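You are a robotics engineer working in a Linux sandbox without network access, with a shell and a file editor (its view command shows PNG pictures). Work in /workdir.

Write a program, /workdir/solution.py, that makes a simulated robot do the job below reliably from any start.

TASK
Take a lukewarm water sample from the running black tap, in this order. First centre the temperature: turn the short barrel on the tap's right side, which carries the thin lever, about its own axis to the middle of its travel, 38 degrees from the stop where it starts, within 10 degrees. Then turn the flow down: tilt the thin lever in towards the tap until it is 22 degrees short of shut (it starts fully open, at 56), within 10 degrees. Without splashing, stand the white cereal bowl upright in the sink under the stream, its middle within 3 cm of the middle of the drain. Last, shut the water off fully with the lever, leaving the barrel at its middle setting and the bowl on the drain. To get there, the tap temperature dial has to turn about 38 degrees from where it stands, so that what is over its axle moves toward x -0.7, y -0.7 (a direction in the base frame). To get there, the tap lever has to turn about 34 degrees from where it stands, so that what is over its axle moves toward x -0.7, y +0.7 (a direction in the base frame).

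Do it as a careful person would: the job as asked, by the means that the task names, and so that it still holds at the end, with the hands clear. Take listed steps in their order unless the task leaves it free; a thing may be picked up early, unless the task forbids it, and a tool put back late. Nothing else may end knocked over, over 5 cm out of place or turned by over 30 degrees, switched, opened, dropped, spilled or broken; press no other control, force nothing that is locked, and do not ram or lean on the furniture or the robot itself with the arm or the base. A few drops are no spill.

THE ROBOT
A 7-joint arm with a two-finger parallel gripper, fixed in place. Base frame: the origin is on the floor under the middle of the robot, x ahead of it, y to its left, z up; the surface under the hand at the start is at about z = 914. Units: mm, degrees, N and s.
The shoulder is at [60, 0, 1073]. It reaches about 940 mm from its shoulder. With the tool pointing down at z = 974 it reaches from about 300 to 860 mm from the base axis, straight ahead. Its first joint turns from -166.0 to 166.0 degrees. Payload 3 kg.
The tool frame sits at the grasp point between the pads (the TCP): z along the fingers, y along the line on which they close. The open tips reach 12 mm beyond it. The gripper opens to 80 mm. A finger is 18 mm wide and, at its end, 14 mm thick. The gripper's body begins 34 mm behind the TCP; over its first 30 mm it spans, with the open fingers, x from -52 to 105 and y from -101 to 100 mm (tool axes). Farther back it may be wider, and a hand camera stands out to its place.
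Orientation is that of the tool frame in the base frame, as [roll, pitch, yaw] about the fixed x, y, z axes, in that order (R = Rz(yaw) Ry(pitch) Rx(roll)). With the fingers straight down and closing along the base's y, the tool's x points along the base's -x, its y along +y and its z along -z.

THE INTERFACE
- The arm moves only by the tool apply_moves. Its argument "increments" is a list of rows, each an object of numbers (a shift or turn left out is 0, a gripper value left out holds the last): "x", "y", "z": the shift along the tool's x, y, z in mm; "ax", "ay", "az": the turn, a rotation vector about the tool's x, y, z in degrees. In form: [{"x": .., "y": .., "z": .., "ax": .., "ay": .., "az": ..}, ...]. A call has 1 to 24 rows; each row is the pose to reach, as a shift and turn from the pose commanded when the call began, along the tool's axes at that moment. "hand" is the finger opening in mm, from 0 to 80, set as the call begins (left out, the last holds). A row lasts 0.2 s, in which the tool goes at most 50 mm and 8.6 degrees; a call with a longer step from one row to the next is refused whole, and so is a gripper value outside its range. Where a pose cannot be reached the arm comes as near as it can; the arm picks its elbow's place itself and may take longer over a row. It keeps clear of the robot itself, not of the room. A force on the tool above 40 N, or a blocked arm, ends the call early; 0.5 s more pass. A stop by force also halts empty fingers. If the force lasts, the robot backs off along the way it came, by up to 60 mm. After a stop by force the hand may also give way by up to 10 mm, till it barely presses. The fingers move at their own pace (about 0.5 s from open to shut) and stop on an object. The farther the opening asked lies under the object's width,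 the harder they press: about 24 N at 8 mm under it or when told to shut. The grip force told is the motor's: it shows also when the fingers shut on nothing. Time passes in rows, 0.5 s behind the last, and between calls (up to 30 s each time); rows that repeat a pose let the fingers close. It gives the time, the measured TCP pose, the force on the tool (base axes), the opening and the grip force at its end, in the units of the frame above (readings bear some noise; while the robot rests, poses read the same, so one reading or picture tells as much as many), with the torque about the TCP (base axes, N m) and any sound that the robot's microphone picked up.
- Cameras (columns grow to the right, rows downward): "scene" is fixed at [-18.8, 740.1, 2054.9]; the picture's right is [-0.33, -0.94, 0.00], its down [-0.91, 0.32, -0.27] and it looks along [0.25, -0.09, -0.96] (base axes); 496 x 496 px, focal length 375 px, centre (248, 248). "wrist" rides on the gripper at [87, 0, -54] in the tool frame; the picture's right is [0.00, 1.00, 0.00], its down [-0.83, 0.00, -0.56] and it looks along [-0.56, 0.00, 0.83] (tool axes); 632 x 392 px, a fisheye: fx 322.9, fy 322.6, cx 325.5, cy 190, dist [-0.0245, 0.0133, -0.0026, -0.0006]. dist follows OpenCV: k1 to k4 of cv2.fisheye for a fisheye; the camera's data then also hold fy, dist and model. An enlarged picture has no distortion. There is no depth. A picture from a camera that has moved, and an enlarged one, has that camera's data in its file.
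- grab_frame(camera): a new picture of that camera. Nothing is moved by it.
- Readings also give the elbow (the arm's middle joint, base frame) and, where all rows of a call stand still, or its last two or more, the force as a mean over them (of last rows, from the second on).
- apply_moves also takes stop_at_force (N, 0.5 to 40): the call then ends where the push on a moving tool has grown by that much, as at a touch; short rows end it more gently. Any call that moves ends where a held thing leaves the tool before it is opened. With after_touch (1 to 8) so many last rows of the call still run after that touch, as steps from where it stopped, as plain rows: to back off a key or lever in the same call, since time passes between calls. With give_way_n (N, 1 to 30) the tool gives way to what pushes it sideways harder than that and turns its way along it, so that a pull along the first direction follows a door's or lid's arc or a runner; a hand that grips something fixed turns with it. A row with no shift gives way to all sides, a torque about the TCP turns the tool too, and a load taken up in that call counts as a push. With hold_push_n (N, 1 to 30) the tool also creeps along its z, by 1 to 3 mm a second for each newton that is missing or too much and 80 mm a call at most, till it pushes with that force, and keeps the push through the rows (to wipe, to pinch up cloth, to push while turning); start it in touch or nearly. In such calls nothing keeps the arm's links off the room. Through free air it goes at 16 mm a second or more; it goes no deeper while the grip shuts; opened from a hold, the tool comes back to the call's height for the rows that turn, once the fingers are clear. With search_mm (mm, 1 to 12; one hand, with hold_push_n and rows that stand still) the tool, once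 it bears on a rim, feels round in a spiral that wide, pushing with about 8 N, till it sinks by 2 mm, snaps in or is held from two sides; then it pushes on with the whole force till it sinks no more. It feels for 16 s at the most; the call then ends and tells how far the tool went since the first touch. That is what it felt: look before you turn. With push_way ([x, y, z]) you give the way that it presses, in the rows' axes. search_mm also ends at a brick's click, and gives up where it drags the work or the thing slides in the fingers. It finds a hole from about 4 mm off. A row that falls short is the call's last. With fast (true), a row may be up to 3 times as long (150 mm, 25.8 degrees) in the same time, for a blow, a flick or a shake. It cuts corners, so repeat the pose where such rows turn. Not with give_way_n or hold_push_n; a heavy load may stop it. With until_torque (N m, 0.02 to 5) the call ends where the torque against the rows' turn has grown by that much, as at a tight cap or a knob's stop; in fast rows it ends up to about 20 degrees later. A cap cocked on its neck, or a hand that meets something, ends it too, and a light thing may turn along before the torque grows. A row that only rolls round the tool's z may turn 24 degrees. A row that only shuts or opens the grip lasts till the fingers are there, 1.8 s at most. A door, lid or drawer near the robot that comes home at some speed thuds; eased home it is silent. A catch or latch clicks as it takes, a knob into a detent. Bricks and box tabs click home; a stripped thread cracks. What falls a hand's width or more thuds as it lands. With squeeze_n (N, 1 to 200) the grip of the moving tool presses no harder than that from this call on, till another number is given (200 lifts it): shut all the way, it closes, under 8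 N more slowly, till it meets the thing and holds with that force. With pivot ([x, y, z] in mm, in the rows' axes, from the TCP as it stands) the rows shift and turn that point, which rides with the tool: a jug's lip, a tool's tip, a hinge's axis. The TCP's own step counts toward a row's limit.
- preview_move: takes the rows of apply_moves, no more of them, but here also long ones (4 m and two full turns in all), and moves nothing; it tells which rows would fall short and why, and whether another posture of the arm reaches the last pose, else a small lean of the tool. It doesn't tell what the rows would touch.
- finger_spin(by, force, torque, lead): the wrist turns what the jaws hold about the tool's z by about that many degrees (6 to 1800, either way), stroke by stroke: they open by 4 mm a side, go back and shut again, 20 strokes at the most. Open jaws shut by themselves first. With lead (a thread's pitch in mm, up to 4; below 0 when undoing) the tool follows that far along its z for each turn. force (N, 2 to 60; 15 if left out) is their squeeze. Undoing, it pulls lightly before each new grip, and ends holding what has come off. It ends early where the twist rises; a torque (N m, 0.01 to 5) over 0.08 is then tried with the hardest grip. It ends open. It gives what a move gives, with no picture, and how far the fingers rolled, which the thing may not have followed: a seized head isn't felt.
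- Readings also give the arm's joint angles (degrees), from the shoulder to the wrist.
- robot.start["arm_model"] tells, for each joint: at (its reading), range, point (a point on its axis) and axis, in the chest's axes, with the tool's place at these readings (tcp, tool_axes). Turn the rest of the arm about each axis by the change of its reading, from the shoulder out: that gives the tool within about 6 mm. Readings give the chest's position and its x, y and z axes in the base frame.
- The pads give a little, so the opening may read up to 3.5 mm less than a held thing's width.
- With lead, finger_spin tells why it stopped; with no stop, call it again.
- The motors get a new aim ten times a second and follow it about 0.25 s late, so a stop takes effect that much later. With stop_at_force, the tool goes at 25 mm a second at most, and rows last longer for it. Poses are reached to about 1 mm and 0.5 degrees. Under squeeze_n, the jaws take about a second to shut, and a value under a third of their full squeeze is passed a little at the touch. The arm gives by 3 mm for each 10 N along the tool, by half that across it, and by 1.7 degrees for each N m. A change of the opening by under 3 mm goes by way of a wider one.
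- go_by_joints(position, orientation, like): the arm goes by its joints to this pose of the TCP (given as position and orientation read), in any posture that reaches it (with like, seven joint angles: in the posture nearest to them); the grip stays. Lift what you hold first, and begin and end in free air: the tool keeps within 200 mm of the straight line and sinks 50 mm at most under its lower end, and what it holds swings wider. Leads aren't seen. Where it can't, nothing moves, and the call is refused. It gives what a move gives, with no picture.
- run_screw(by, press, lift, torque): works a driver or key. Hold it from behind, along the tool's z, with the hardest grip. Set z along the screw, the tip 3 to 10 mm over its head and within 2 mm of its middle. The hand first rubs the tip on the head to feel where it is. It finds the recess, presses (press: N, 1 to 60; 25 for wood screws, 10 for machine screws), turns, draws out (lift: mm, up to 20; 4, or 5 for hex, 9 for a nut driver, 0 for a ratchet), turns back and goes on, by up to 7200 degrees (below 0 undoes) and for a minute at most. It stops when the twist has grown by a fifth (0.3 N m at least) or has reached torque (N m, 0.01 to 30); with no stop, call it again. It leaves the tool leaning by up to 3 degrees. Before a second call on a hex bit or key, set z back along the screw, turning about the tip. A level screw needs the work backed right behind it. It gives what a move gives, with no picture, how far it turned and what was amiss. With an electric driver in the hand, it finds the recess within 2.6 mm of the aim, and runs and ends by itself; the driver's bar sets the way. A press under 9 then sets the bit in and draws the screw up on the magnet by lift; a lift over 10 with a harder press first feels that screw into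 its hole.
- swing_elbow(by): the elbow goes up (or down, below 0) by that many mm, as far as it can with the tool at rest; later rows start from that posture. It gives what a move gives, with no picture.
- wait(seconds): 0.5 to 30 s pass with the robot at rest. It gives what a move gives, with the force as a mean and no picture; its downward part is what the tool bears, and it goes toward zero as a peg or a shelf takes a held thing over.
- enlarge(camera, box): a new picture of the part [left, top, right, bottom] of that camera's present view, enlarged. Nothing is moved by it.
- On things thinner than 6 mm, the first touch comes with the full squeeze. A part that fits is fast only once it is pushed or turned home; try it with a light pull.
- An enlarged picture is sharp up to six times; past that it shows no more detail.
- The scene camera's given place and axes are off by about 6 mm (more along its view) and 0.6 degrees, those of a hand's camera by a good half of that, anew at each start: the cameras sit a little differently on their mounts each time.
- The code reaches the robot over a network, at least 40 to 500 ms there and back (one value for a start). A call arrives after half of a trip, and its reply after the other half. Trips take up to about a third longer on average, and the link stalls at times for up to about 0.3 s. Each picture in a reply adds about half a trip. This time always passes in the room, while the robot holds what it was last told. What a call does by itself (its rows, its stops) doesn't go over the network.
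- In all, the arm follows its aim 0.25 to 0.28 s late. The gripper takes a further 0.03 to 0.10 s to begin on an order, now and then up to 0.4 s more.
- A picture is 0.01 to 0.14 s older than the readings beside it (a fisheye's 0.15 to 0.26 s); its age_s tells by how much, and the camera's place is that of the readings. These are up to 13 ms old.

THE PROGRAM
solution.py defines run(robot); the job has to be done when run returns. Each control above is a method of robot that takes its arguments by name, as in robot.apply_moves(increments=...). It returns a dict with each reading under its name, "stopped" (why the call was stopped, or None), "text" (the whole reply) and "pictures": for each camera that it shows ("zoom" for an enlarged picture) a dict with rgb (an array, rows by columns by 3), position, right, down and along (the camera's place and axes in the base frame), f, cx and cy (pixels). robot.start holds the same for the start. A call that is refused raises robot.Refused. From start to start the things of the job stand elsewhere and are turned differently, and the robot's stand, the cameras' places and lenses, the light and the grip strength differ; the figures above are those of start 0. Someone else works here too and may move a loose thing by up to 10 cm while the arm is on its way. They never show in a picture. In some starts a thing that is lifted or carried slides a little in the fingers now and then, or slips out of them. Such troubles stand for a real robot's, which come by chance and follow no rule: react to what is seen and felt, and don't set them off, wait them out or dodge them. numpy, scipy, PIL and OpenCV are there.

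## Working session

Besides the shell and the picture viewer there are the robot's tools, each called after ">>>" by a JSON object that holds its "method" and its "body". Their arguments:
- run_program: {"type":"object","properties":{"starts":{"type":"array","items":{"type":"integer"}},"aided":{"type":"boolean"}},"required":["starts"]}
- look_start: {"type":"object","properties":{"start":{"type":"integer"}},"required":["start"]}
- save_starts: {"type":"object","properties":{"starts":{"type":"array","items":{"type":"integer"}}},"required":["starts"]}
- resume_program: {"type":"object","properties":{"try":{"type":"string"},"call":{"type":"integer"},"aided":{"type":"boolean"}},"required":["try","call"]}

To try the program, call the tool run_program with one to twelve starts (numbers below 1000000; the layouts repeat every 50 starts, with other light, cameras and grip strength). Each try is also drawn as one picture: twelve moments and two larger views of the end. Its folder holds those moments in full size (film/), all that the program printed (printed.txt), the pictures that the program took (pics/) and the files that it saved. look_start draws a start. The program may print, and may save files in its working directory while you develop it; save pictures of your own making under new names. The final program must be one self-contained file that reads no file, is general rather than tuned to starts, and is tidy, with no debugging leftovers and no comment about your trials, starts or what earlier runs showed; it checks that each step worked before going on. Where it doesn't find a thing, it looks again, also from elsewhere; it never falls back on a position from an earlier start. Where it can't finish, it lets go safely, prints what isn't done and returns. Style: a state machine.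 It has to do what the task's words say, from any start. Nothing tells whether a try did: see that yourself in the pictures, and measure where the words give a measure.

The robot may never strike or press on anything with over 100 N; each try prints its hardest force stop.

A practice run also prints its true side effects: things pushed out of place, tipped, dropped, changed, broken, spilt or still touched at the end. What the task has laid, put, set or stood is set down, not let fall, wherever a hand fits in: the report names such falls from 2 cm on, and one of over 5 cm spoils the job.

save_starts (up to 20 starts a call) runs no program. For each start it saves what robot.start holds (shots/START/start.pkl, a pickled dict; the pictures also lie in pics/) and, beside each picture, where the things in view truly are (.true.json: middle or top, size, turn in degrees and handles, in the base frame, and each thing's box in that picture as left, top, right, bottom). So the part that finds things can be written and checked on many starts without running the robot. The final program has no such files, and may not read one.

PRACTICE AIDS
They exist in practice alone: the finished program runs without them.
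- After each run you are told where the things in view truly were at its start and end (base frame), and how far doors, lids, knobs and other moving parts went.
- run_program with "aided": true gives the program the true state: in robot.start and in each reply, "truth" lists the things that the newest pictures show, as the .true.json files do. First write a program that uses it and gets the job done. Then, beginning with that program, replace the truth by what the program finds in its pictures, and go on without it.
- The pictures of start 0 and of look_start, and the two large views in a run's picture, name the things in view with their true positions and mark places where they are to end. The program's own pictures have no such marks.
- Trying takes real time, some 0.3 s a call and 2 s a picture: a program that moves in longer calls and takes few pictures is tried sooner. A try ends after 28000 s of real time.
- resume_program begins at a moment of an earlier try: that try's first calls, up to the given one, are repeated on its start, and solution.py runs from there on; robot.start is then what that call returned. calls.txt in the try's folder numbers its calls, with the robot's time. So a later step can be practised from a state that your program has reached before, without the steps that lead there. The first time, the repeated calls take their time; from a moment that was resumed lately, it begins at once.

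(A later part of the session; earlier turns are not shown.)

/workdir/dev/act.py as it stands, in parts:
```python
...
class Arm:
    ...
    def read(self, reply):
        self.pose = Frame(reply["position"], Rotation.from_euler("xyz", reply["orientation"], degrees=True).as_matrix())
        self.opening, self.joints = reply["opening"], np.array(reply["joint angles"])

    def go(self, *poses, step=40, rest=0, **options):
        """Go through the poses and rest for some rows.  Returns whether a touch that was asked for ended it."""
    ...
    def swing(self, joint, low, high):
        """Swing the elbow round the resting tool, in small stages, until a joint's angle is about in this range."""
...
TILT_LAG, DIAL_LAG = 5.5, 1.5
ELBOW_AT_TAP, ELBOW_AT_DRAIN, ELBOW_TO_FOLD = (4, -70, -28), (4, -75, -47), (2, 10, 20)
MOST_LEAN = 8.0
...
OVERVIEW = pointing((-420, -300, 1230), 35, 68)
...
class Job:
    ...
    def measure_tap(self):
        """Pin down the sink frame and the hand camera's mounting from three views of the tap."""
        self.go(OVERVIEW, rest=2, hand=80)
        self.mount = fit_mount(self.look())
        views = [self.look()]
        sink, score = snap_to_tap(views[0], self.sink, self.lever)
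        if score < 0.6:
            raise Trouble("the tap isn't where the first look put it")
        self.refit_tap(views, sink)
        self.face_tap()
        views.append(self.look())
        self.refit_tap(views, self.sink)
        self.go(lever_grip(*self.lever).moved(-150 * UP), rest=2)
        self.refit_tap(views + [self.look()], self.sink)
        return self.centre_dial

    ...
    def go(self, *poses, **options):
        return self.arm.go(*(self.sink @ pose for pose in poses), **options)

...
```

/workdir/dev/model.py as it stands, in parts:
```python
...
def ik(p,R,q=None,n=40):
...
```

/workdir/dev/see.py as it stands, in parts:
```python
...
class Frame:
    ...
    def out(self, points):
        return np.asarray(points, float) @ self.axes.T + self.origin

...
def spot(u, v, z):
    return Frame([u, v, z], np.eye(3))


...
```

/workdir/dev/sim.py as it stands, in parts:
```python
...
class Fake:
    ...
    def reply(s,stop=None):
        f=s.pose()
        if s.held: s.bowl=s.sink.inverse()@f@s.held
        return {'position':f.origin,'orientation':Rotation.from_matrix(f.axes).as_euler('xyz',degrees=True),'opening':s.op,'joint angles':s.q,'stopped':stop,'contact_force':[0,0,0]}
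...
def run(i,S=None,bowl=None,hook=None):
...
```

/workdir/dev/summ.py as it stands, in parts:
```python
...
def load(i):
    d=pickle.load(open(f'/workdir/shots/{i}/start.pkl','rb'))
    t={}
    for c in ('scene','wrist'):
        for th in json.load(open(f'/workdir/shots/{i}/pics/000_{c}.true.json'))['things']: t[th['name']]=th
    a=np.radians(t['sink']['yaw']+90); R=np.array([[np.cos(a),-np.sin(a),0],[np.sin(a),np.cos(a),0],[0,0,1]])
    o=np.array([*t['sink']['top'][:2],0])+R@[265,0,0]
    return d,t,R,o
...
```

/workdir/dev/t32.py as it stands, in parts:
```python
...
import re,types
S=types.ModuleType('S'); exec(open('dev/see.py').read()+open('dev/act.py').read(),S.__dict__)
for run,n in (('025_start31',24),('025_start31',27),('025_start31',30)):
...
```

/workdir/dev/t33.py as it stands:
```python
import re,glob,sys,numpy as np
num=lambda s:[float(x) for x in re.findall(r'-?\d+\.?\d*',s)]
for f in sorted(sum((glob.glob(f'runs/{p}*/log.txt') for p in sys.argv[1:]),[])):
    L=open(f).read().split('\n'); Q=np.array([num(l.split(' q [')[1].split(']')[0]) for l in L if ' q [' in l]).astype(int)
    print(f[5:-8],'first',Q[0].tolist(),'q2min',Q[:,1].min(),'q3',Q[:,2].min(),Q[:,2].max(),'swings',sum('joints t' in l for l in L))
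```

```bash
cd /workdir; python3 dev/t33.py 019 020 021 026; grep -E "^Step| q \[" runs/021_start119/log.txt | sed -E 's/ F \[.*op / op /' | cut -c1-170 | head -70; cat dev/model.py; cat dev/summ.py
```

```text
020_start56 first [64, -40, -7, 138, 4, 61, -24] q2min -40 q3 -23 60 swings 4
020_start59 first [18, -44, 6, 141, 11, 62, -18] q2min -44 q3 0 44 swings 0
020_start62 first [78, -34, -17, 133, -23, 63, 37] q2min -38 q3 -26 25 swings 2
020_start65 first [22, -42, 28, 135, 16, 61, 8] q2min -42 q3 6 58 swings 1
020_start66 first [28, -41, 23, 137, 11, 61, 10] q2min -41 q3 8 51 swings 1
020_start67 first [56, -33, 10, 133, 12, 58, -19] q2min -33 q3 -19 41 swings 0
020_start69 first [65, -50, -12, 144, -18, 66, 25] q2min -50 q3 -32 26 swings 2
020_start70 first [44, -48, -5, 144, -5, 62, 3] q2min -48 q3 -13 26 swings 1
020_start75 first [49, -42, 8, 140, 14, 62, -26] q2min -42 q3 -40 62 swings 3
020_start83 first [-3, -36, -4, 136, -4, 57, 6] q2min -36 q3 -37 28 swings 2
020_start84 first [-52, -41, 15, 138, 22, 64, -35] q2min -41 q3 -23 55 swings 1
020_start85 first [30, -38, 16, 136, 6, 59, 10] q2min -40 q3 16 41 swings 0
021_start104 first [-2, -36, 4, 136, -2, 58, 12] q2min -37 q3 -4 27 swings 1
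021_start108 first [53, -41, -2, 139, -8, 61, 18] q2min -41 q3 -34 28 swings 1
021_start113 first [-19, -40, 20, 137, 11, 59, 6] q2min -40 q3 1 47 swings 1
021_start116 first [49, -38, 10, 136, -4, 61, 27] q2min -38 q3 8 31 swings 1
021_start119 first [50, -46, 0, 143, -7, 63, 20] q2min -46 q3 -10 26 swings 1
021_start121 first [57, -37, -4, 137, -12, 60, 26] q2min -38 q3 -17 27 swings 2
021_start122 first [18, -46, 11, 142, 12, 62, -11] q2min -46 q3 5 48 swings 1
021_start123 first [48, -43, -8, 140, -11, 61, 16] q2min -43 q3 -9 29 swings 1
021_start124 first [39, -42, 18, 138, 5, 62, 18] q2min -42 q3 5 41 swings 1
021_start125 first [39, -39, 7, 137, 19, 65, -43] q2min -39 q3 -37 61 swings 3
021_start126 first [33, -43, -2, 141, 0, 61, -3] q2min -43 q3 -23 31 swings 0
021_start128 first [72, -46, -17, 140, -23, 65, 29] q2min -46 q3 -27 28 swings 3
026_start10 first [66, -47, -16, 141, -4, 64, -24] q2min -47 q3 -16 109 swings 7
026_start12 first [65, -30, -6, 131, -15, 60, 33] q2min -38 q3 -18 54 swings 3
026_start155 first [23, -38, 26, 134, 13, 59, 8] q2min -38 q3 2 50 swings 1
026_start159 first [48, -50, -13, 144, -12, 63, 6] q2min -50 q3 -14 33 swings 1
026_start166 first [24, -47, 28, 138, 17, 64, 8] q2min -47 q3 4 62 swings 1
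026_start169 first [10, -52, 27, 141, 23, 66, -6] q2min -93 q3 27 158 swings 53
026_start31 first [-39, -35, -8, 135, -9, 58, 13] q2min -38 q3 -10 32 swings 4
026_start33 first [7, -38, -10, 137, -11, 59, 11] q2min -38 q3 -43 27 swings 2
Step: find_sink
Step: measure_tap
    mv t9.8 8 {'hand': 80} [-420.1 -300.5 1229.9] op 80.3 q [50, -46, 0, 143, -7, 63, 20]  
    mv t13.7 11 {'hand': 80} [-198.5 -141.5 1049.9] op 80.3 q [36, 8, 2, 123, -32, 19, 45]  
    mv t18.3 17 {} [ -86.4 -158.9 1121.7] op 80.3 q [16, 15, 17, 109, -19, 16, -77]  
Step: centre_dial
    mv t22.9 17 {'hand': 80} [-199.3 -140.3 1048.7] op 80.3 q [40, 8, -1, 124, -32, 18, 45]  
    mv t24.6 3 {'hand': 80} [-199.3 -140.3 1048.8] op 80.3 q [40, 8, -1, 124, -32, 18, 45]  
    mv t28.6 17 {'hand': 30} [ -24.1 -123.1 1045.7] op 30.2 q [17, 33, 16, 93, -30, 15, -71]  
    mv t31.0 5 {'stop_at_force': 8} [  -0.2 -108.7 1011.3] op 30.2 q [20, 40, 14, 86, -31, 15, -71]  
    mv t33.2 4 {'hand': 0, 'squeeze_n': 15} [   0.  -108.9 1012.1] op 11.0 q [19, 40, 14, 86, -31, 15, -71]  
    mv t36.2 12 {} [ -23.8 -108.7 1003.5] op 11.0 q [27, 36, 6, 93, -24, 10, -43]  
    mv t37.6 3 {'hand': 30} [ -23.8 -108.7 1003.4] op 30.2 q [27, 36, 6, 93, -24, 10, -43]  
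    mv t39.0 3 {} [ -91.7 -150.  1091. ] op 30.2 q [22, 16, 11, 111, -21, 12, -45]  
Step: centre_dial
    mv t42.2 13 {'hand': 80} [-200.8 -138.3 1052.6] op 80.2 q [44, 7, -5, 124, -28, 19, 43]  
Step: lower_flow
    mv t44.1 3 {'hand': 80} [-200.2 -139.3 1049.1] op 80.2 q [44, 7, -5, 124, -30, 18, 44]  
    mv t46.0 3 {'hand': 80} [-200.2 -139.3 1049.1] op 80.2 q [44, 7, -5, 124, -30, 18, 44]  
    mv t49.3 13 {'hand': 30} [ -49.  -124.3 1036.9] op 29.9 q [24, 29, 9, 100, -25, 10, -43]  
    mv t51.8 5 {'stop_at_force': 8} [ -23.2 -109.1 1004.8] op 29.9 q [27, 36, 6, 93, -23, 10, -45]  
    mv t54.2 4 {'hand': 0, 'squeeze_n': 15} [ -23.7 -108.4 1004.7] op 11.1 q [27, 36, 6, 93, -23, 10, -45]  
    mv t57.2 12 {} [ -34.9  -84.7 1018.6] op 11.1 q [31, 36, 4, 91, -24, 12, -42]  
    mv t59.0 3 {'hand': 30} [ -35.   -84.3 1018.7] op 30.2 q [31, 36, 4, 91, -24, 12, -42]  
    mv t60.3 3 {} [-105.3 -123.3 1109.2] op 30.2 q [27, 16, 9, 109, -21, 14, -44]  
Step: lower_flow
    mv t63.5 13 {'hand': 80} [-200.  -140.  1050.1] op 80.0 q [45, 7, -7, 124, -30, 18, 44]  
Step: find_drain
    mv t68.5 18 {'hand': 80} [-301.4   -9.2  831.2] op 80.0 q [55, 39, 3, 100, -32, 43, -8]  
Step: find_bowl
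Step: reach_bowl
    mv t72.8 15 {} [-302.4 -250.  1148.1] op 80.0 q [41, -25, -2, 142, -13, 36, 23]  
    mv t75.3 10 {'hand': 40} [-362.3 -425.3 1139.5] op 39.9 q [38, -35, -6, 142, -23, 79, -4]  
Step: pick_bowl
    mv t77.5 6 {'hand': 40} [-358.7 -420.8 1018.9] op 39.9 q [37, -29, -7, 156, -28, 58, -1]  
    mv t78.7 2 {} [-358.8 -424.1 1002.7] op 39.9 q [36, -27, -8, 157, -30, 55, 0]  
    mv t80.9 5 {'stop_at_force': 8} [-352.7 -437.   964.7] op 39.9 q [34, -23, -9, 160, -33, 48, 1]  
    mv t82.5 4 {'hand': 0, 'squeeze_n': 200} [-353.1 -436.9  964.9] op 10.3 q [34, -23, -9, 160, -33, 48, 1]  
    mv t84.2 5 {} [-353.8 -436.   993.2] op 10.4 q [36, -26, -10, 158, -31, 53, -1]  
Step: carry_bowl
    mv t87.2 11 {} [-357.7 -254.3  998.7] op 10.4 q [47, -11, 0, 144, -27, 49, -11]  
    mv t91.1 15 {} [-327.1  -20.4  841.9] op 10.4 q [56, 35, 3, 105, -32, 43, -6]  
Step: set_bowl
    joints t92.8 [-327.1  -20.8  840.9] like [38, 38, 23, 104, -47, 49, 2] q [38, 38, 23, 104, -47, 48, 2] 
    mv t95.2 9 {} [-233.3   -2.9  763.9] op 10.4 q [39, 55, 17, 83, -48, 47, -2]  
    mv t96.4 2 {} [-234.5   -3.   754.1] op 10.4 q [40, 57, 17, 82, -48, 47, -2]  
    mv t98.4 9 {'stop_at_force': 4} [-234.5   -3.2  736.6] op 10.4 q [40, 59, 16, 81, -49, 46, -2] stopped in row 7: the force on the tool changed by as much as was asked
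    mv t99.8 3 {'hand': 36} [-233.4   -2.8  736.6] op 36.3 q [40, 59, 16, 81, -49, 46, -2]  
    mv t101.0 2 {} [-250.1    3.2  783.5] op 36.3 q [40, 53, 18, 85, -47, 49, -2]  
Step: check_bowl
    mv t102.6 5 {} [-298.    -3.3  870.5] op 36.3 q [39, 38, 22, 97, -43, 52, -3]  
Step: shut_off
    mv t104.2 4 {} [-323.6 -117.5  970.8] op 36.3 q [28, 12, 26, 122, -33, 49, -9]  
    mv t107.5 13 {'hand': 80} [-199.9 -140.1 1050.1] op 80.1 q [25, 8, 14, 123, -36, 20, 48]  
    mv t110.9 13 {'hand': 30} [ -60.8 -101.4 1051.1] op 30.1 q [16, 30, 20, 97, -41, 15, -31]  
    mv t113.3 5 {'stop_at_force': 8} [ -33.   -86.5 1018.3] op 30.1 q [18, 38, 18, 89, -42, 16, -31]  
    mv t115.5 4 {'hand': 0, 'squeeze_n': 15} [ -33.8  -86.6 1018.8] op 11.5 q [18, 38, 18, 89, -42, 16, -32]  
    mv t118.6 12 {'stop_at_force': 14} [ -35.5  -66.8 1020.3] op 11.4 q [20, 39, 18, 86, -41, 18, -30] stopped in row 12: the force on the tool changed by as much as was 
    mv t120.2 5 {} [ -35.2  -66.4 1020.6] op 11.4 q [20, 39, 18, 86, -41, 18, -31]  
    mv t122.0 3 {'hand': 30} [ -35.2  -66.5 1020.6] op 30.2 q [20, 39, 18, 86, -41, 18, -31]  
    mv t123.5 4 {} [-106.6 -103.7 1109.7] op 30.2 q [14, 19, 24, 105, -35, 18, -33]  
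    mv t126.7 13 {'hand': 80} [-200.  -139.4 1051.1] op 79.7 q [27, 8, 12, 123, -34, 20, 46]  
    mv t128.6 3 {} [-259.5 -208.9 1069.7] op 79.7 q [26, -9, 12, 140, -10, 19, 19]  
import sys; sys.path.insert(0,'/workdir/dev')
from lib import *; from summ import load
AM=load(0)[0]['arm_model']; CH=np.array([0,0,1073.])
Q0=np.array(AM['at']); PT=np.array(AM['point'])+CH; AX=np.array([unit(a) for a in AM['axis']]); TCP=np.array(AM['tcp'])+CH; TR=Rot.from_matrix(np.array(AM['tool_axes']).T).as_matrix(); RG=np.array(AM['range'])
def rod(a,t):
    K=np.array([[0,-a[2],a[1]],[a[2],0,-a[0]],[-a[1],a[0],0]]); return np.eye(3)+np.sin(t)*K+(1-np.cos(t))*K@K
def fk(q):
    R=np.eye(3); t=np.zeros(3); P=[];A=[]
    for i in range(7):
        P.append(R@PT[i]+t); A.append(R@AX[i]); r=rod(AX[i],np.radians(q[i]-Q0[i])); t=R@(PT[i]-r@PT[i])+t; R=R@r
    return R@TCP+t,R@TR,np.array(P),np.array(A)
def ik(p,R,q=None,n=40):
    if q is None:
        az=np.degrees(np.arctan2(p[1],p[0]-60)); q=np.array([az,15,0,90,0,70,0.])
        _,R0,_,_=fk(q); 
        M=R0.T@R; q[6]=np.clip(np.degrees(np.arctan2(M[1,0]-M[0,1],M[0,0]+M[1,1])),-200,119)
        if q[6]>=119: q[6]=110
    q=q.copy()
    for it in range(n):
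        p0,R0,P,A=fk(q); e=np.r_[(p-p0)/300,cv2.Rodrigues(R@R0.T)[0].ravel()]
        J=np.vstack([np.cross(A,p0-P).T/300,A.T]); Ji=J.T@np.linalg.inv(J@J.T+1e-3*np.eye(6))
        g=np.zeros(7); g[2]=-np.radians(q[2])*.3; g[4]=-np.radians(q[4])*.1
        dq=Ji@e+(np.eye(7)-Ji@J)@g*(it<n-6); dq*=min(1,.3/abs(dq).max()); q=np.clip(q+np.degrees(dq),RG[:,0],RG[:,1])
    return q,np.linalg.norm(e)*300
def box(lo,hi,s=8):
    g=np.meshgrid(*[np.linspace(a,b,max(2,int((b-a)/s)+1)) for a,b in zip(lo,hi)],indexing='ij'); P=np.stack(g,-1).reshape(-1,3)
    return P[(np.isclose(P,lo)|np.isclose(P,hi)).any(1)]
def tube(r,z0,z1,c=(0,0)):
    a,z=np.meshgrid(np.linspace(0,6.283,24),np.linspace(z0,z1,int(abs(z1-z0)/12)+2)); return np.column_stack([c[0]+r*np.cos(a).ravel(),c[1]+r*np.sin(a).ravel(),z.ravel()])
HAND=np.vstack([box((-19,-101,-50),(19,101,-35)),box((-22,-101,-100),(22,101,-50)),box((-31,-45,-100),(31,45,-55)),box((-52,-22,-88),(-28,22,-46)),box((70,-15,-84),(105,15,-48)),box((28,-6,-100),(75,6,-72)),tube(46,-100,-290),tube(25,-105,-145,(45,45)),tube(25,-105,-145,(45,-45))])
def fingers(op): 
    f=np.vstack([box((-9,op/2,-10),(9,op/2+14,12),5),box((-10,op/2+8,-34),(10,op/2+27,-14),6)]); return np.vstack([f,f*[1,-1,1]])
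def seg(P,a,b,r):
    a=np.array(a,float);e=np.array(b,float)-a; t=np.clip((P-a)@e/(e@e),0,1); return np.linalg.norm(P-a-t[:,None]*e,axis=1)-r
def cyl(P,a,b,r):
    a=np.array(a,float);b=np.array(b,float); L=np.linalg.norm(b-a); e=(b-a)/L; q=P-(a+b)/2; h=q@e
    x=np.linalg.norm(q-h[...,None]*e,axis=-1)-r; y=np.abs(h)-L/2
    return np.minimum(np.maximum(x,y),0)+np.hypot(np.maximum(x,0),np.maximum(y,0))
def sbox(P,lo,hi):
    d=np.maximum(np.array(lo)-P,P-np.array(hi)); return np.linalg.norm(np.maximum(d,0),axis=1)+np.minimum(d.max(1),0)
NECK=[(0,-4.5,1000),(0,-4.5,1135),(-9,-6,1161),(-36,-10,1180),(-75,-15,1188),(-114,-21,1185),(-145,-25,1173),(-164,-28,1158),(-172,-29,1130)]
def obst(P):
    return dict(wall=np.minimum(72-P[:,0],sbox(P,(55,-2000,0),(99,2000,1020))),sill=sbox(P,(40,-2000,1185),(99,2000,2000)),
      counter=np.min([sbox(P,(-40,-2000,0),(99,2000,918)),sbox(P,(-540,-2000,0),(99,-375,918)),sbox(P,(-540,-2000,0),(-470,2000,918)),sbox(P,(-540,375,0),(99,2000,918)),sbox(P,(-540,-999,0),(99,999,695))],0),
      body=cyl(P,(0,-4.5,914),(0,-4.5,1019),23),neck=np.min([seg(P,a,b,12.5) for a,b in zip(NECK,NECK[1:])],0),
      stream=seg(P,(-176,-29,1125),(-178,-27,695),4),sprayer=sbox(P,(-30,-345,914),(45,-280,1083)),shelf=sbox(P,(-145,-2000,1300),(99,-465,2000)))
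def lever(al,be):
    B=Rot.from_rotvec([0,-be,0],degrees=True).as_matrix(); L=B@Rot.from_rotvec([al,0,0],degrees=True).as_matrix()
    return np.array([0,-67,975])+B@[0,0,9],L
BASES=[(-855,-450,45),(-805,-500,-45),(-705,-650,0),(-755,-650,-45),(-755,-650,-90),(-855,-250,45),(-805,-600,-45),(-755,-550,0),(-855,-450,-45),(-855,-351,45),(-755,-650,0)]
def tobase(b,p,R):
    F=Rz(b[2]); return F@(p-[b[0],b[1],0]),F@R
def clear(p,R,op=None,extra=None):
    P=HAND if op is None else np.vstack([HAND,fingers(op)]); P=P@R.T+p
    o={k:v.min() for k,v in obst(P).items()}
    if extra: o.update(extra(P))
    return o
def armclear(b,q):
    _,_,P,A=fk(q); F=Rz(b[2]); P=P@F+[b[0],b[1],0]
    S=np.vstack([P[5],P[3]+(P[5]-P[3])*np.linspace(0,1,8)[:,None]]); return {'arm_'+k:v.min()-65 for k,v in obst(S).items()}
def dirv(az,el): az,el=np.radians([az,el]); return np.array([np.cos(az)*np.cos(el),np.sin(az)*np.cos(el),-np.sin(el)])
def _l5():
    sw=lambda P:P[:,[0,2,1]]
    return np.vstack([sw(tube(50,30,110)),sw(tube(35,110,128)),sw(tube(47,-50,30)),box((-32,55,-200),(32,112,0),14),box((-45,10,-230),(45,90,-170),14),tube(56,-200,-330)])
L5=_l5()
def armclear(b,q):
    _,_,P,A=fk(q); F=Rz(b[2]); z=A[4]; y=A[5]; R=np.column_stack([np.cross(y,z),y,z])
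    S=(L5@R.T+P[5])@F+[b[0],b[1],0]; return {'arm_'+k:v.min() for k,v in obst(S).items()}
import pickle,json,sys,glob,numpy as np
def load(i):
    d=pickle.load(open(f'/workdir/shots/{i}/start.pkl','rb'))
    t={}
    for c in ('scene','wrist'):
        for th in json.load(open(f'/workdir/shots/{i}/pics/000_{c}.true.json'))['things']: t[th['name']]=th
    a=np.radians(t['sink']['yaw']+90); R=np.array([[np.cos(a),-np.sin(a),0],[np.sin(a),np.cos(a),0],[0,0,1]])
    o=np.array([*t['sink']['top'][:2],0])+R@[265,0,0]
    return d,t,R,o
if __name__=='__main__':
  ids=sorted(int(p.split('/')[-1]) for p in glob.glob('shots/*'))
  for i in ids:
    d,t,R,o=load(i)
    f=lambda p:np.round(R.T@(np.array(p)-o)).astype(int).tolist()
    g=lambda n:f(t[n]['centre'])[:2] if n in t else None
    print(i,'yaw',t['sink']['yaw']+90,'base',f([0,0,0])[:2],'tcp',f(d['position']),'bowl',g('cereal bowl'),'r',int(np.hypot(*t['cereal bowl']['centre'][:2])),'soap',g('dish soap bottle'),'cam',f(d['pictures']['scene']['position']),int(d['pictures']['scene']['f']),'dial',t['tap temperature dial']['now'],t['tap lever']['now'])
```

```bash
cd /workdir; nproc; python3 dev/summ.py | cut -c1-110; python3 - <<'E'
import sys; sys.path.insert(0,'dev')
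from summ import load
import numpy as np
for i in range(0,36,3): d=load(i)[0]; print(i,d['orientation'],d['position'],np.round(d['joint angles']))
E
head -5 runs/026_start169/calls.txt | cut -c1-300; ls runs/026_start169 | head -20
```

```text
2
0 yaw 45.0 base [-855, -450] tcp [-362, -675, 1218] bowl [-343, -695] r 567 soap [-73, -625] cam [-345, 87, 20
1 yaw -45.0 base [-805, -500] tcp [-376, -526, 1236] bowl [-468, -626] r 359 soap [-172, -532] cam [-346, 82, 
2 yaw 0.0 base [-705, -650] tcp [-398, -409, 1201] bowl [-290, -535] r 430 soap [-73, -622] cam [-110, -291, 2
3 yaw 0.0 base [-805, -500] tcp [-301, -275, 1153] bowl [-267, -636] r 554 soap [-135, -532] cam [-233, -333, 
4 yaw -45.0 base [-755, -650] tcp [-331, -326, 1226] bowl [-359, -562] r 405 soap [-73, -449] cam [-346, -248,
5 yaw 0.0 base [-755, -650] tcp [-416, -328, 1203] bowl [-443, -618] r 313 soap None cam [-261, -536, 2052] 38
6 yaw 45.0 base [-855, -351] tcp [-357, -358, 1171] bowl [-266, -646] r 658 soap [-73, -621] cam [-436, -509, 
7 yaw 0.0 base [-855, -450] tcp [-498, -298, 1210] bowl [-146, -633] r 732 soap None cam [-646, -99, 1999] 452
8 yaw 0.0 base [-755, -600] tcp [-381, -262, 1238] bowl [-203, -558] r 553 soap None cam [-225, -72, 2049] 461
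9 yaw 0.0 base [-805, -500] tcp [-531, -12, 1166] bowl [-453, -631] r 375 soap None cam [-51, -308, 2057] 392 
10 yaw 45.0 base [-855, -250] tcp [-358, -224, 1180] bowl [-218, -586] r 720 soap [-73, -502] cam [-488, -200,
11 yaw 0.0 base [-755, -650] tcp [-590, -198, 1182] bowl [-320, -500] r 460 soap None cam [-250, 64, 2013] 387
12 yaw 0.0 base [-755, -650] tcp [-503, -168, 1188] bowl [-243, -553] r 521 soap None cam [-354, 76, 2028] 391
13 yaw -45.0 base [-755, -650] tcp [-490, -359, 1180] bowl [-299, -571] r 462 soap [-150, -532] cam [-407, -26
14 yaw -45.0 base [-755, -600] tcp [-419, -177, 1159] bowl [-465, -537] r 296 soap None cam [-580, -41, 2041] 
15 yaw 0.0 base [-705, -650] tcp [-340, -526, 1226] bowl [-342, -587] r 368 soap [-125, -532] cam [-234, -78, 
16 yaw 0.0 base [-705, -650] tcp [-398, -186, 1158] bowl [-352, -516] r 377 soap None cam [-365, -22, 2036] 37
17 yaw 45.0 base [-855, -450] tcp [-462, -604, 1203] bowl [-331, -623] r 551 soap [-142, -532] cam [-441, -489
18 yaw 0.0 base [-705, -650] tcp [-251, -648, 1235] bowl [-203, -626] r 502 soap [-73, -637] cam [-565, -321, 
19 yaw 0.0 base [-755, -550] tcp [-612, -113, 1174] bowl [-301, -478] r 459 soap None cam [-317, -269, 2002] 3
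20 yaw 0.0 base [-755, -550] tcp [-369, -545, 1151] bowl [-264, -497] r 493 soap [-73, -600] cam [-273, 39, 20
21 yaw 0.0 base [-755, -600] tcp [-573, -81, 1218] bowl [-332, -729] r 442 soap None cam [-390, -67, 2108] 334
22 yaw 0.0 base [-805, -500] tcp [-329, -661, 1238] bowl [-356, -550] r 451 soap [-4, -532] cam [-284, -292, 2
23 yaw 0.0 base [-805, -500] tcp [-608, -43, 1243] bowl [-381, -645] r 448 soap None cam [-436, -372, 2066] 32
24 yaw 0.0 base [-705, -650] tcp [-380, -250, 1257] bowl [-275, -544] r 442 soap None cam [-61, -304, 2026] 37
25 yaw 45.0 base [-855, -351] tcp [-417, -330, 1214] bowl [-324, -709] r 640 soap None cam [-258, -337, 2091] 
26 yaw 0.0 base [-805, -500] tcp [-273, -374, 1255] bowl [-330, -706] r 517 soap [-73, -500] cam [-491, -269, 
27 yaw -45.0 base [-855, -450] tcp [-595, -165, 1152] bowl [-240, -649] r 646 soap None cam [-112, -384, 2033]
28 yaw 0.0 base [-755, -600] tcp [-482, -225, 1230] bowl [-274, -543] r 484 soap None cam [-204, -503, 1988] 4
29 yaw -45.0 base [-755, -650] tcp [-542, -292, 1161] bowl [-283, -556] r 481 soap None cam [-294, 100, 2026] 
30 yaw 0.0 base [-705, -650] tcp [-560, -199, 1206] bowl [-219, -562] r 493 soap None cam [-207, -405, 2037] 4
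31 yaw -90.0 base [-755, -650] tcp [-570, -140, 1246] bowl [-323, -474] r 466 soap None cam [-470, -427, 1965]
32 yaw 0.0 base [-755, -550] tcp [-527, -151, 1253] bowl [-235, -496] r 522 soap None cam [-344, 25, 2012] 395
33 yaw -45.0 base [-805, -600] tcp [-635, -228, 1159] bowl [-187, -704] r 627 soap None cam [-453, -74, 2086] 
34 yaw -45.0 base [-855, -450] tcp [-421, -130, 1186] bowl [-201, -680] r 693 soap None cam [-285, 87, 2049] 3
35 yaw 0.0 base [-755, -600] tcp [-588, -110, 1189] bowl [-419, -504] r 349 soap None cam [-341, -241, 2045] 3
0 [-180.0, 0.0, -180.0] [507.7, 189.4, 1217.6] [ 22. -14.   0. 112.   0.  82.  23.]
3 [-180.0, 0.0, 180.0] [504.4, 225.0, 1153.3] [ 26. -11.   0. 119.   0.  72.  27.]
6 [180.0, 0.0, 180.0] [357.0, 346.8, 1170.9] [ 48. -19.   1. 124.   0.  75.  49.]
9 [-180.0, 0.0, -180.0] [274.1, 487.9, 1166.4] [ 66.  -5.   0. 111.   0.  75.  66.]
12 [180.0, 0.0, -180.0] [251.9, 481.7, 1187.9] [ 68.  -8.   0. 110.   0.  78.  68.]
15 [-180.0, 0.0, -180.0] [364.9, 124.2, 1226.4] [ 16. -41.   4. 133.   3.  88.  19.]
18 [-180.0, 0.0, -180.0] [453.7, 2.1, 1234.8] [  2. -30.  -1. 124.  -0.  86.   1.]
21 [-180.0, 0.0, 180.0] [182.0, 519.4, 1218.4] [ 76.  -5.   0. 103.   0.  82.  77.]
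24 [-180.0, 0.0, -180.0] [324.5, 399.6, 1257.1] [ 54. -14.   2. 107.   0.  87.  56.]
27 [-180.0, 0.0, 180.0] [385.2, 17.5, 1152.3] [  5. -43.  -2. 145.  -1.  78.   4.]
30 [-180.0, 0.0, 180.0] [145.5, 451.4, 1205.7] [ 77. -18.   2. 118.   1.  80.  79.]
33 [-180.0, 0.0, -180.0] [383.5, 142.1, 1159.4] [ 20. -38.   3. 141.   2.  77.  22.]
1 0.1 s grab_frame
2 7.7 s apply_moves
3 8.0 s grab_frame
4 8.7 s grab_frame
5 12.7 s apply_moves
calls.txt
film
film.png
log.txt
pics
printed.txt
solution.py
w01.pkl
w02.pkl
w03.pkl
w04.pkl
w05.pkl
w06.pkl
w07.pkl
w08.pkl
w09.pkl
w10.pkl
w11.pkl
w12.pkl
w13.pkl
```

```bash
cd /workdir; cat > dev/t34.py <<'E'
import sys; sys.path.insert(0,'dev')
import sim, model as M, numpy as np
from multiprocessing import Pool
init=sim.Fake.__init__
def one(seed):
    g=np.random.default_rng(seed); i=seed%36
    def f(s,S,i,bowl=None):
        init(s,S,i,bowl)
        while 1:
            p=s.sink.out([g.uniform(-660,-240),g.uniform(-700,0),g.uniform(1150,1260)])
            if 380<np.hypot(*p[:2])<570: break
        R=np.diag([-1.,1,-1]); s.q,_=M.ik(p,R); s.start=dict(s.start); s.start.update({k:v for k,v in s.reply().items() if k in('position','orientation','joint angles')})
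        if seed%2:
            while 1:
                b=S.spot(s.bowl.origin[0]+g.uniform(-70,70),s.bowl.origin[1]+g.uniform(-70,70),914)
                if -470<b.origin[0]<-140 and b.origin[1]<-470: break
            s.bowl=b
    def note(s): s.log.append((s.state,s.q.copy(),{},None))
    sim.Fake.__init__=f; sim.Fake.note=note
    r=sim.run(i); Q=np.array([x[1] for x in r.log]); k=np.abs(Q[:,2]).argmax(); lim=np.minimum(Q-M.RG[:,0],M.RG[:,1]-Q).min(0)
    return seed,[int(round(x)) for x in r.b],int(Q[k,2]),r.log[k][0],len(r.swings),int(lim.min()),int(lim.argmin())+1,[o for o in r.out if 'Trou' in o or 'Not' in o][:1]
if __name__=='__main__':
    with Pool(2) as p: R=p.map(one,range(int(sys.argv[1]),int(sys.argv[2])))
    for r in R:
        if abs(r[2])>62 or r[4]>7 or r[5]<2 or r[7]: print(*r)
    print(len(R),'q3 pct',np.percentile([abs(r[2]) for r in R],[50,90,100]),'swings',np.percentile([r[4] for r in R],[50,90,100]))
E
time OMP_NUM_THREADS=1 python3 dev/t34.py 0 144
```

```text
3 [-805, -500, 0] 67 measure_tap 1 11 4 []
6 [-855, -351, 45] 64 shut_off 4 17 4 []
10 [-855, -250, 45] 107 shut_off 8 18 4 []
31 [-755, -650, -90] 118 measure_tap 0 0 1 ['Trouble: the arm fell short of its aim']
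42 [-855, -351, 45] 64 shut_off 4 17 4 []
46 [-855, -250, 45] 107 shut_off 8 19 4 []
50 [-755, -600, -45] 63 measure_tap 1 14 4 []
56 [-755, -550, 0] 164 measure_tap 9 0 3 ['Trouble: the arm fell short of its aim']
61 [-855, -351, 45] 64 shut_off 6 17 4 []
76 [-755, -650, -45] 174 centre_dial 14 -13 1 ['Trouble: the arm fell short of its aim']
78 [-855, -351, 45] 64 shut_off 6 16 4 []
80 [-755, -600, 0] 77 measure_tap 1 14 4 []
82 [-855, -250, 45] 107 shut_off 8 19 4 []
86 [-755, -600, -45] 82 measure_tap 2 14 4 []
97 [-855, -351, 45] 64 shut_off 4 17 4 []
114 [-855, -351, 45] 64 shut_off 3 16 4 []
118 [-855, -250, 45] 107 shut_off 8 19 4 []
122 [-755, -600, -45] 74 measure_tap 1 14 4 []
133 [-855, -351, 45] 64 shut_off 5 17 4 []
138 [-705, -650, 0] 73 measure_tap 1 12 4 []
144 q3 pct [ 37.  64. 174.] swings [ 1.  4. 14.]/workdir/dev/model.py:23: RuntimeWarning: divide by zero encountered in scalar divide
  dq=Ji@e+(np.eye(7)-Ji@J)@g*(it<n-6); dq*=min(1,.3/abs(dq).max()); q=np.clip(q+np.degrees(dq),RG[:,0],RG[:,1])
/workdir/dev/model.py:23: RuntimeWarning: divide by zero encountered in scalar divide
  dq=Ji@e+(np.eye(7)-Ji@J)@g*(it<n-6); dq*=min(1,.3/abs(dq).max()); q=np.clip(q+np.degrees(dq),RG[:,0],RG[:,1])

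real	1m3.360s
user	2m0.725s
sys	0m0.252s
```

```bash
cd /workdir; grep -E "^Step| q \[" runs/026_start10/log.txt | sed -E 's/ F \[.*op / op /' | cut -c1-150 | tail -75; echo; grep -l . runs/0*_start{10,60,110}/log.txt 2>/dev/null
```

```text
    mv t27.6 17 {'hand': 80} [-199.7 -139.9 1050. ] op 80.1 q [-9, 15, 67, 128, -26, 14, 9]  
    mv t29.4 3 {'hand': 80} [-199.6 -140.  1050. ] op 80.1 q [-9, 15, 67, 128, -26, 14, 9]  
    mv t33.4 17 {'hand': 30} [ -26.5 -122.7 1045.6] op 29.9 q [9, 55, 63, 86, -58, 29, -86]  
    mv t35.8 5 {'stop_at_force': 8} [  -0.4 -107.7 1011.7] op 29.9 q [16, 61, 59, 78, -59, 28, -87]  
    mv t38.0 4 {'hand': 0, 'squeeze_n': 24} [  -0.5 -107.2 1012.4] op 11.0 q [16, 61, 59, 78, -59, 28, -87]  
    mv t41.1 12 {} [ -23.2 -107.7 1004.2] op 11.0 q [14, 56, 55, 86, -57, 23, -54]  
    mv t42.5 3 {'hand': 30} [ -23.3 -107.7 1003.5] op 29.9 q [14, 56, 56, 86, -56, 23, -55]  
    mv t43.8 3 {} [ -92.2 -148.2 1092. ] op 29.9 q [-5, 42, 69, 104, -50, 24, -56]  
Step: centre_dial
    mv t47.0 13 {'hand': 80} [-199.3 -139.3 1050.7] op 79.9 q [-9, 15, 67, 128, -27, 14, 10]  
Step: lower_flow
    mv t48.7 3 {'hand': 80} [-199.2 -139.4 1050.7] op 79.9 q [-9, 15, 67, 128, -27, 14, 10]  
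    mv t50.4 3 {'hand': 80} [-199.2 -139.4 1050.7] op 79.9 q [-9, 15, 67, 128, -27, 14, 10]  
    mv t53.6 13 {'hand': 30} [ -48.  -122.5 1036.9] op 29.9 q [8, 50, 60, 93, -55, 23, -56]  
    mv t56.1 5 {'stop_at_force': 8} [ -23.  -107.9 1002.6] op 29.9 q [14, 56, 55, 86, -56, 23, -56]  
    mv t58.3 4 {'hand': 0, 'squeeze_n': 24} [ -22.7 -108.2 1002.7] op 10.8 q [15, 56, 55, 86, -57, 22, -55]  
    mv t61.3 12 {} [ -34.1  -85.1 1018.1] op 10.9 q [16, 52, 54, 87, -57, 22, -50]  
    mv t63.1 3 {'hand': 30} [ -34.1  -85.1 1018.1] op 30.0 q [16, 52, 54, 87, -57, 22, -50]  
    mv t64.3 3 {} [-104.7 -121.6 1107.7] op 30.0 q [-4, 38, 69, 105, -48, 24, -54]  
Step: lower_flow
    mv t67.5 13 {'hand': 80} [-200.4 -140.1 1049.4] op 79.7 q [-8, 14, 66, 128, -24, 14, 8]  
Step: find_drain
    mv t71.8 16 {'hand': 80} [-299.3   16.1  831.1] op 79.7 q [36, 42, 48, 113, -67, 54, 12]  
Step: find_bowl
Step: reach_bowl
    joints t74.0 [-298.6   15.6  831.5] like [56, 33, 24, 115, -51, 42, 5] q [57, 33, 24, 114, -50, 43, 4] 
    mv t77.2 13 {} [-300.5 -249.9 1150.3] op 79.7 q [40, -21, 8, 138, 21, 38, -36]  
    mv t80.6 14 {'hand': 40} [-287.9 -577.1 1140.5] op 40.2 q [30, -4, -14, 120, 0, 45, -117]  
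Step: pick_bowl
    mv t82.6 6 {'hand': 40} [-302.  -582.7 1017.9] op 40.2 q [29, 2, -14, 131, 7, 26, -123]  
    mv t83.6 1 {} [-296.5 -584.5 1004.1] op 40.2 q [29, 5, -14, 130, 8, 25, -124]  
    mv t85.8 5 {'stop_at_force': 8} [-284.7 -589.6  967. ] op 40.2 q [28, 11, -12, 129, 11, 21, -126]  
    mv t87.4 4 {'hand': 0, 'squeeze_n': 200} [-284.7 -589.4  966.5] op 11.8 q [28, 11, -12, 129, 11, 21, -126]  
    mv t89.0 5 {} [-285.4 -589.7  996.4] op 11.8 q [28, 8, -13, 128, 8, 24, -124]  
Step: carry_bowl
    mv t94.6 24 {} [-289.9 -212.8  921.4] op 11.8 q [28, 9, 28, 136, -41, 33, -21]  
    mv t96.4 6 {} [-284.5 -204.3  835.5] op 11.8 q [33, 22, 22, 131, -58, 29, -5]  
    mv t98.8 7 {} [-313.9  -40.3  846.1] op 11.8 q [46, 26, 29, 124, -53, 41, 6]  
    mv t101.0 8 {} [-233.2   36.4  785. ] op 11.8 q [56, 48, 25, 97, -55, 48, 4]  
    mv t102.6 4 {'hand': 30} [-233.6   35.8  785.9] op 29.3 q [56, 48, 25, 97, -55, 48, 4]  
    mv t104.6 6 {'hand': 0} [-233.6   35.8  785.9] op 0.3 q [56, 48, 25, 97, -55, 48, 4]  
    mv t106.0 3 {'hand': 36} [-233.6   35.8  785.9] op 36.0 q [56, 48, 25, 97, -55, 48, 4]  
    mv t107.0 2 {} [-245.8   47.1  831.7] op 36.0 q [55, 42, 28, 100, -52, 50, 3]  
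Step: find_bowl
    mv t111.5 14 {} [-300.  -250.5 1149.4] op 36.0 q [34, -21, 13, 137, 24, 39, -37]  
    mv t114.2 10 {'hand': 80} [-302.5 -480.5 1230.3] op 79.6 q [14, -7, 10, 105, 1, 77, 0]  
Step: reach_bowl
    mv t117.2 9 {} [-298.1 -249.5 1149.7] op 79.6 q [34, -21, 14, 137, 24, 39, -37]  
    mv t120.6 14 {'hand': 40} [-296.7   23.8  879.1] op 39.8 q [49, 30, 34, 113, -49, 50, 5]  
Step: pick_bowl
    mv t123.3 6 {'hand': 40} [-240.6   35.6  774.4] op 39.8 q [58, 47, 23, 100, -66, 44, 17]  
    mv t124.6 2 {} [-235.    30.9  759.5] op 39.8 q [58, 49, 22, 99, -67, 43, 17]  
    mv t126.8 6 {'stop_at_force': 8} [-221.9   21.4  723.6] op 39.8 q [59, 54, 20, 95, -69, 41, 18]  
    mv t128.4 4 {'hand': 0, 'squeeze_n': 200} [-221.9   21.4  724.1] op 11.8 q [59, 54, 20, 95, -69, 41, 18]  
Step: set_bowl
    mv t129.6 2 {} [-226.8   23.1  755.5] op 11.3 q [54, 52, 26, 95, -58, 47, 5]  
    mv t131.5 8 {'stop_at_force': 6} [-227.4   23.5  738.2] op 11.3 q [55, 54, 24, 94, -60, 46, 7] stopped in row 7: the force on the tool changed by 
    mv t132.9 3 {'hand': 36} [-226.7   22.6  738.2] op 35.4 q [55, 54, 24, 94, -60, 46, 7]  
    mv t134.0 2 {} [-237.7   35.5  785.8] op 35.4 q [54, 48, 27, 97, -56, 49, 6]  
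Step: check_bowl
    mv t135.6 5 {} [-292.1   18.6  871. ] op 35.4 q [48, 31, 33, 114, -51, 48, 2]  
Step: shut_off
    mv t137.4 4 {} [-315.1  -93.5  970.5] op 35.4 q [33, 6, 38, 130, -33, 44, -16]  
    mv t140.2 11 {'hand': 80} [-200.2 -138.9 1050.8] op 79.6 q [24, 6, 36, 129, 2, 12, -11]  
    joints t141.7 [-200.  -140.2 1049.6] like [0, 11, 59, 129, -16, 13, 4] q [-1, 11, 59, 128, -13, 13, 0] 
    joints t142.9 [-199.7 -140.8 1050.3] like [-10, 16, 68, 127, -28, 15, 11] q [-10, 15, 67, 128, -26, 14, 9] 
    mv t146.1 13 {'hand': 30} [ -59.3 -101.1 1052.2] op 30.1 q [9, 48, 60, 94, -55, 24, -53]  
    mv t148.5 5 {'stop_at_force': 8} [ -33.7  -84.  1018.3] op 30.1 q [16, 53, 55, 87, -57, 23, -52]  
    mv t150.7 4 {'hand': 0, 'squeeze_n': 24} [ -33.7  -84.3 1018.4] op 11.0 q [16, 53, 55, 87, -57, 23, -52]  
    mv t153.7 12 {'stop_at_force': 14} [ -35.2  -67.9 1020.8] op 11.0 q [18, 52, 54, 86, -57, 23, -49] stopped in row 12: the force on the tool change
    mv t155.3 5 {} [ -35.3  -68.  1020.7] op 11.0 q [18, 52, 54, 86, -57, 23, -50]  
    mv t157.1 3 {'hand': 30} [ -35.5  -67.6 1020.7] op 29.9 q [18, 52, 54, 86, -57, 23, -50]  
    mv t158.3 3 {} [-105.8 -102.6 1109.5] op 29.9 q [-1, 38, 68, 104, -48, 24, -52]  
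    mv t161.6 13 {'hand': 80} [-200.4 -141.1 1050.8] op 79.5 q [-10, 14, 67, 128, -24, 14, 8]  
    mv t163.4 3 {} [-260.6 -212.1 1070.8] op 79.5 q [-57, 23, 109, 138, -24, 23, -5]  

runs/025_start10/log.txt
runs/026_start10/log.txt
```

```bash
cd /workdir; python3 dev/sim.py 10 | cut -c1-400
```

```text
10 [-854, -250, 45] t 120 min [ -55.  -44.  -21.   79.  -68.   13. -128.] max [ 80.  61. 108. 155.  22.  75.  46.] [] {} swings [('measu', 22, 10, 23, 1), ('measu', 10, 0, 23, 1), ('measu', 0, -13, 23, 2), ('measu', -13, -28, 14, 3), ('reach', -68, -51, 23, 13), ('shut_', 6, -10, 23, 3), ('shut_', -10, -27, 17, 3)]
[('measure_tap', 22, 10, 23, 1), ('measure_tap', 10, 0, 23, 1), ('measure_tap', 0, -13, 23, 2), ('measure_tap', -13, -28, 14, 3), ('reach_bowl', -68, -51, 23, 13), ('shut_off', 6, -10, 23, 3), ('shut_off', -10, -27, 17, 3)]
   measure_tap [-363. -230. 1185.] [ 52. -21.   1. 124.  -0.  75.  46.] arm_shelf 315
   measure_tap [-420. -300. 1230.] [ 66. -44. -21. 138.  -3.  65. -30.] arm_shelf 376
   measure_tap [-200. -140. 1050.] [ 80.   5. -20. 128.  22.  14. -26.] arm_neck 163
   measure_tap [-200. -140. 1050.] [  8.   8.  50. 129. -14.  13.   2.] arm_neck 195
   measure_tap [-140. -150. 1089.] [ -9.  28.  69. 115. -47.  19. -34.] arm_neck 186
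   centre_dial [-110. -155. 1109.] [-10.  39.  74. 107. -52.  26. -63.] arm_neck 174
   centre_dial [-200. -140. 1050.] [-11.  15.  68. 128. -26.  14.  10.] arm_counter 199
   centre_dial [-139. -144. 1074.] [ -6.  28.  66. 115. -46.  19. -27.] arm_neck 180
   centre_dial [ -15. -118. 1032.] [ 11.  58.  62.  84. -60.  29. -85.] arm_neck 82
   centre_dial [ -10. -110. 1010.] [ 14.  59.  59.  82. -60.  27. -75.] arm_neck 76
   centre_dial [ -70. -136. 1063.] [  2.  46.  64.  99. -54.  24. -54.] arm_neck 128
   centre_dial [-200. -140. 1050.] [-11.  15.  69. 128. -27.  14.  11.] arm_counter 198
   lower_flow [-161. -143. 1066.] [ -8.  24.  66. 120. -40.  16.  -9.] arm_neck 191
   lower_flow [ -33. -115. 1017.] [ 11.  53.  57.  89. -57.  23. -55.] arm_neck 92
   lower_flow [ -30.  -98. 1013.] [ 14.  54.  56.  87. -58.  24. -53.] arm_neck 81
   lower_flow [-105. -122. 1107.] [ -5.  39.  71. 105. -51.  25. -53.] arm_neck 155
   lower_flow [-200. -140. 1050.] [-11.  15.  69. 128. -27.  14.  11.] arm_counter 198
   find_drain [-309.  -49.  914.] [ 18.  27.  59. 124. -57.  53.   4.] arm_counter 123
   reach_bowl [-309.  -49.  914.] [ 46.  16.  29. 126. -42.  43.  -5.] arm_counter 117
   reach_bowl [-300. -279. 1141.] [ 38. -20.   6. 137.  19.  40. -44.] arm_shelf 303
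   reach_bowl [-289. -585. 1143.] [  30.   -4.  -14.  118.    1.   45. -118.] arm_shelf 183
   pick_bowl [-289. -585.  973.] [  29.    9.  -13.  129.    9.   22. -125.] arm_counter 170
   carry_bowl [-309. -586.  996.] [  29.    4.  -14.  132.    7.   24. -125.] arm_counter 193
   carry_bowl [-368. -400. 1001.] [ 28. -17.   3. 155.  -7.  23. -96.] arm_counter 188
   carry_bowl [-287. -214.  900.] [ 28.  12.  27. 135. -45.  32. -17.] arm_counter 97
   carry_bowl [-313.  -42.  846.] [ 45.  26.  29. 124. -53.  41.   6.] arm_counter 57
   set_bowl [-227.   23.  748.] [ 56.  52.  24.  96. -58.  46.   6.] arm_counter 37
   check_bowl [-294.   21.  871.] [ 49.  30.  32. 114. -50.  48.   3.] arm_counter 80
   shut_off [-226. -129. 1032.] [ 27.   4.  34. 130.  -4.  19. -14.] arm_neck 196
   shut_off [-200. -140. 1050.] [-11.  15.  69. 128. -28.  15.  11.] arm_counter 197
   shut_off [ -81. -114. 1079.] [  2.  44.  65. 100. -54.  25. -53.] arm_neck 127
   shut_off [ -34.  -83. 1019.] [ 15.  53.  56.  87. -59.  24. -51.] arm_neck 75
   shut_off [ -36.  -60. 1020.] [ 18.  53.  55.  86. -59.  24. -48.] arm_neck 64
   shut_off [-149. -118. 1082.] [ -5.  27.  67. 116. -44.  19. -18.] arm_neck 175
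```

```bash
cd /workdir; cp dev/act.py dev/act_v3.py; python3 - <<'E'
s=open('dev/act.py').read()
s=s.replace('''        self.go(OVERVIEW, rest=2, hand=80)
        self.mount''','''        self.go(OVERVIEW, rest=2, hand=80)
        self.arm.swing(*ELBOW_UP)
        self.mount''')
s=s.replace('ELBOW_AT_TAP, ELBOW_AT_DRAIN, ELBOW_TO_FOLD = (4, -70, -28), (4, -75, -47), (2, 10, 20)','ELBOW_UP, ELBOW_AT_TAP, ELBOW_AT_DRAIN, ELBOW_TO_FOLD = (2, 0, 0), (4, -70, -28), (4, -75, -47), (2, 10, 20)')
open('dev/act.py','w').write(s)
E
time OMP_NUM_THREADS=1 python3 dev/t34.py 0 288 2>/dev/null
```

```text
6 [-855, -351, 45] 64 shut_off 4 17 4 []
10 [-855, -250, 45] 107 shut_off 7 19 4 []
42 [-855, -351, 45] 64 shut_off 4 17 4 []
46 [-855, -250, 45] 107 shut_off 7 19 4 []
61 [-855, -351, 45] 64 shut_off 5 17 4 []
78 [-855, -351, 45] 64 shut_off 5 16 4 []
82 [-855, -250, 45] 107 shut_off 7 19 4 []
97 [-855, -351, 45] 64 shut_off 4 17 4 []
114 [-855, -351, 45] 64 shut_off 3 16 4 []
118 [-855, -250, 45] 107 shut_off 7 19 4 []
133 [-855, -351, 45] 64 shut_off 4 16 4 []
150 [-855, -351, 45] 64 shut_off 4 16 4 []
154 [-855, -250, 45] 107 shut_off 7 19 4 []
169 [-855, -351, 45] 64 shut_off 5 17 4 []
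186 [-855, -351, 45] 64 shut_off 5 16 4 []
190 [-855, -250, 45] 107 shut_off 7 19 4 []
205 [-855, -351, 45] 64 shut_off 3 17 4 []
222 [-855, -351, 45] 64 shut_off 5 16 4 []
226 [-855, -250, 45] 107 shut_off 7 19 4 []
258 [-855, -351, 45] 64 shut_off 5 16 4 []
262 [-855, -250, 45] 107 shut_off 6 19 4 []
288 q3 pct [ 32.  57. 107.] swings [2. 3. 7.]
real	2m10.006s
user	4m14.866s
sys	0m0.347s
```

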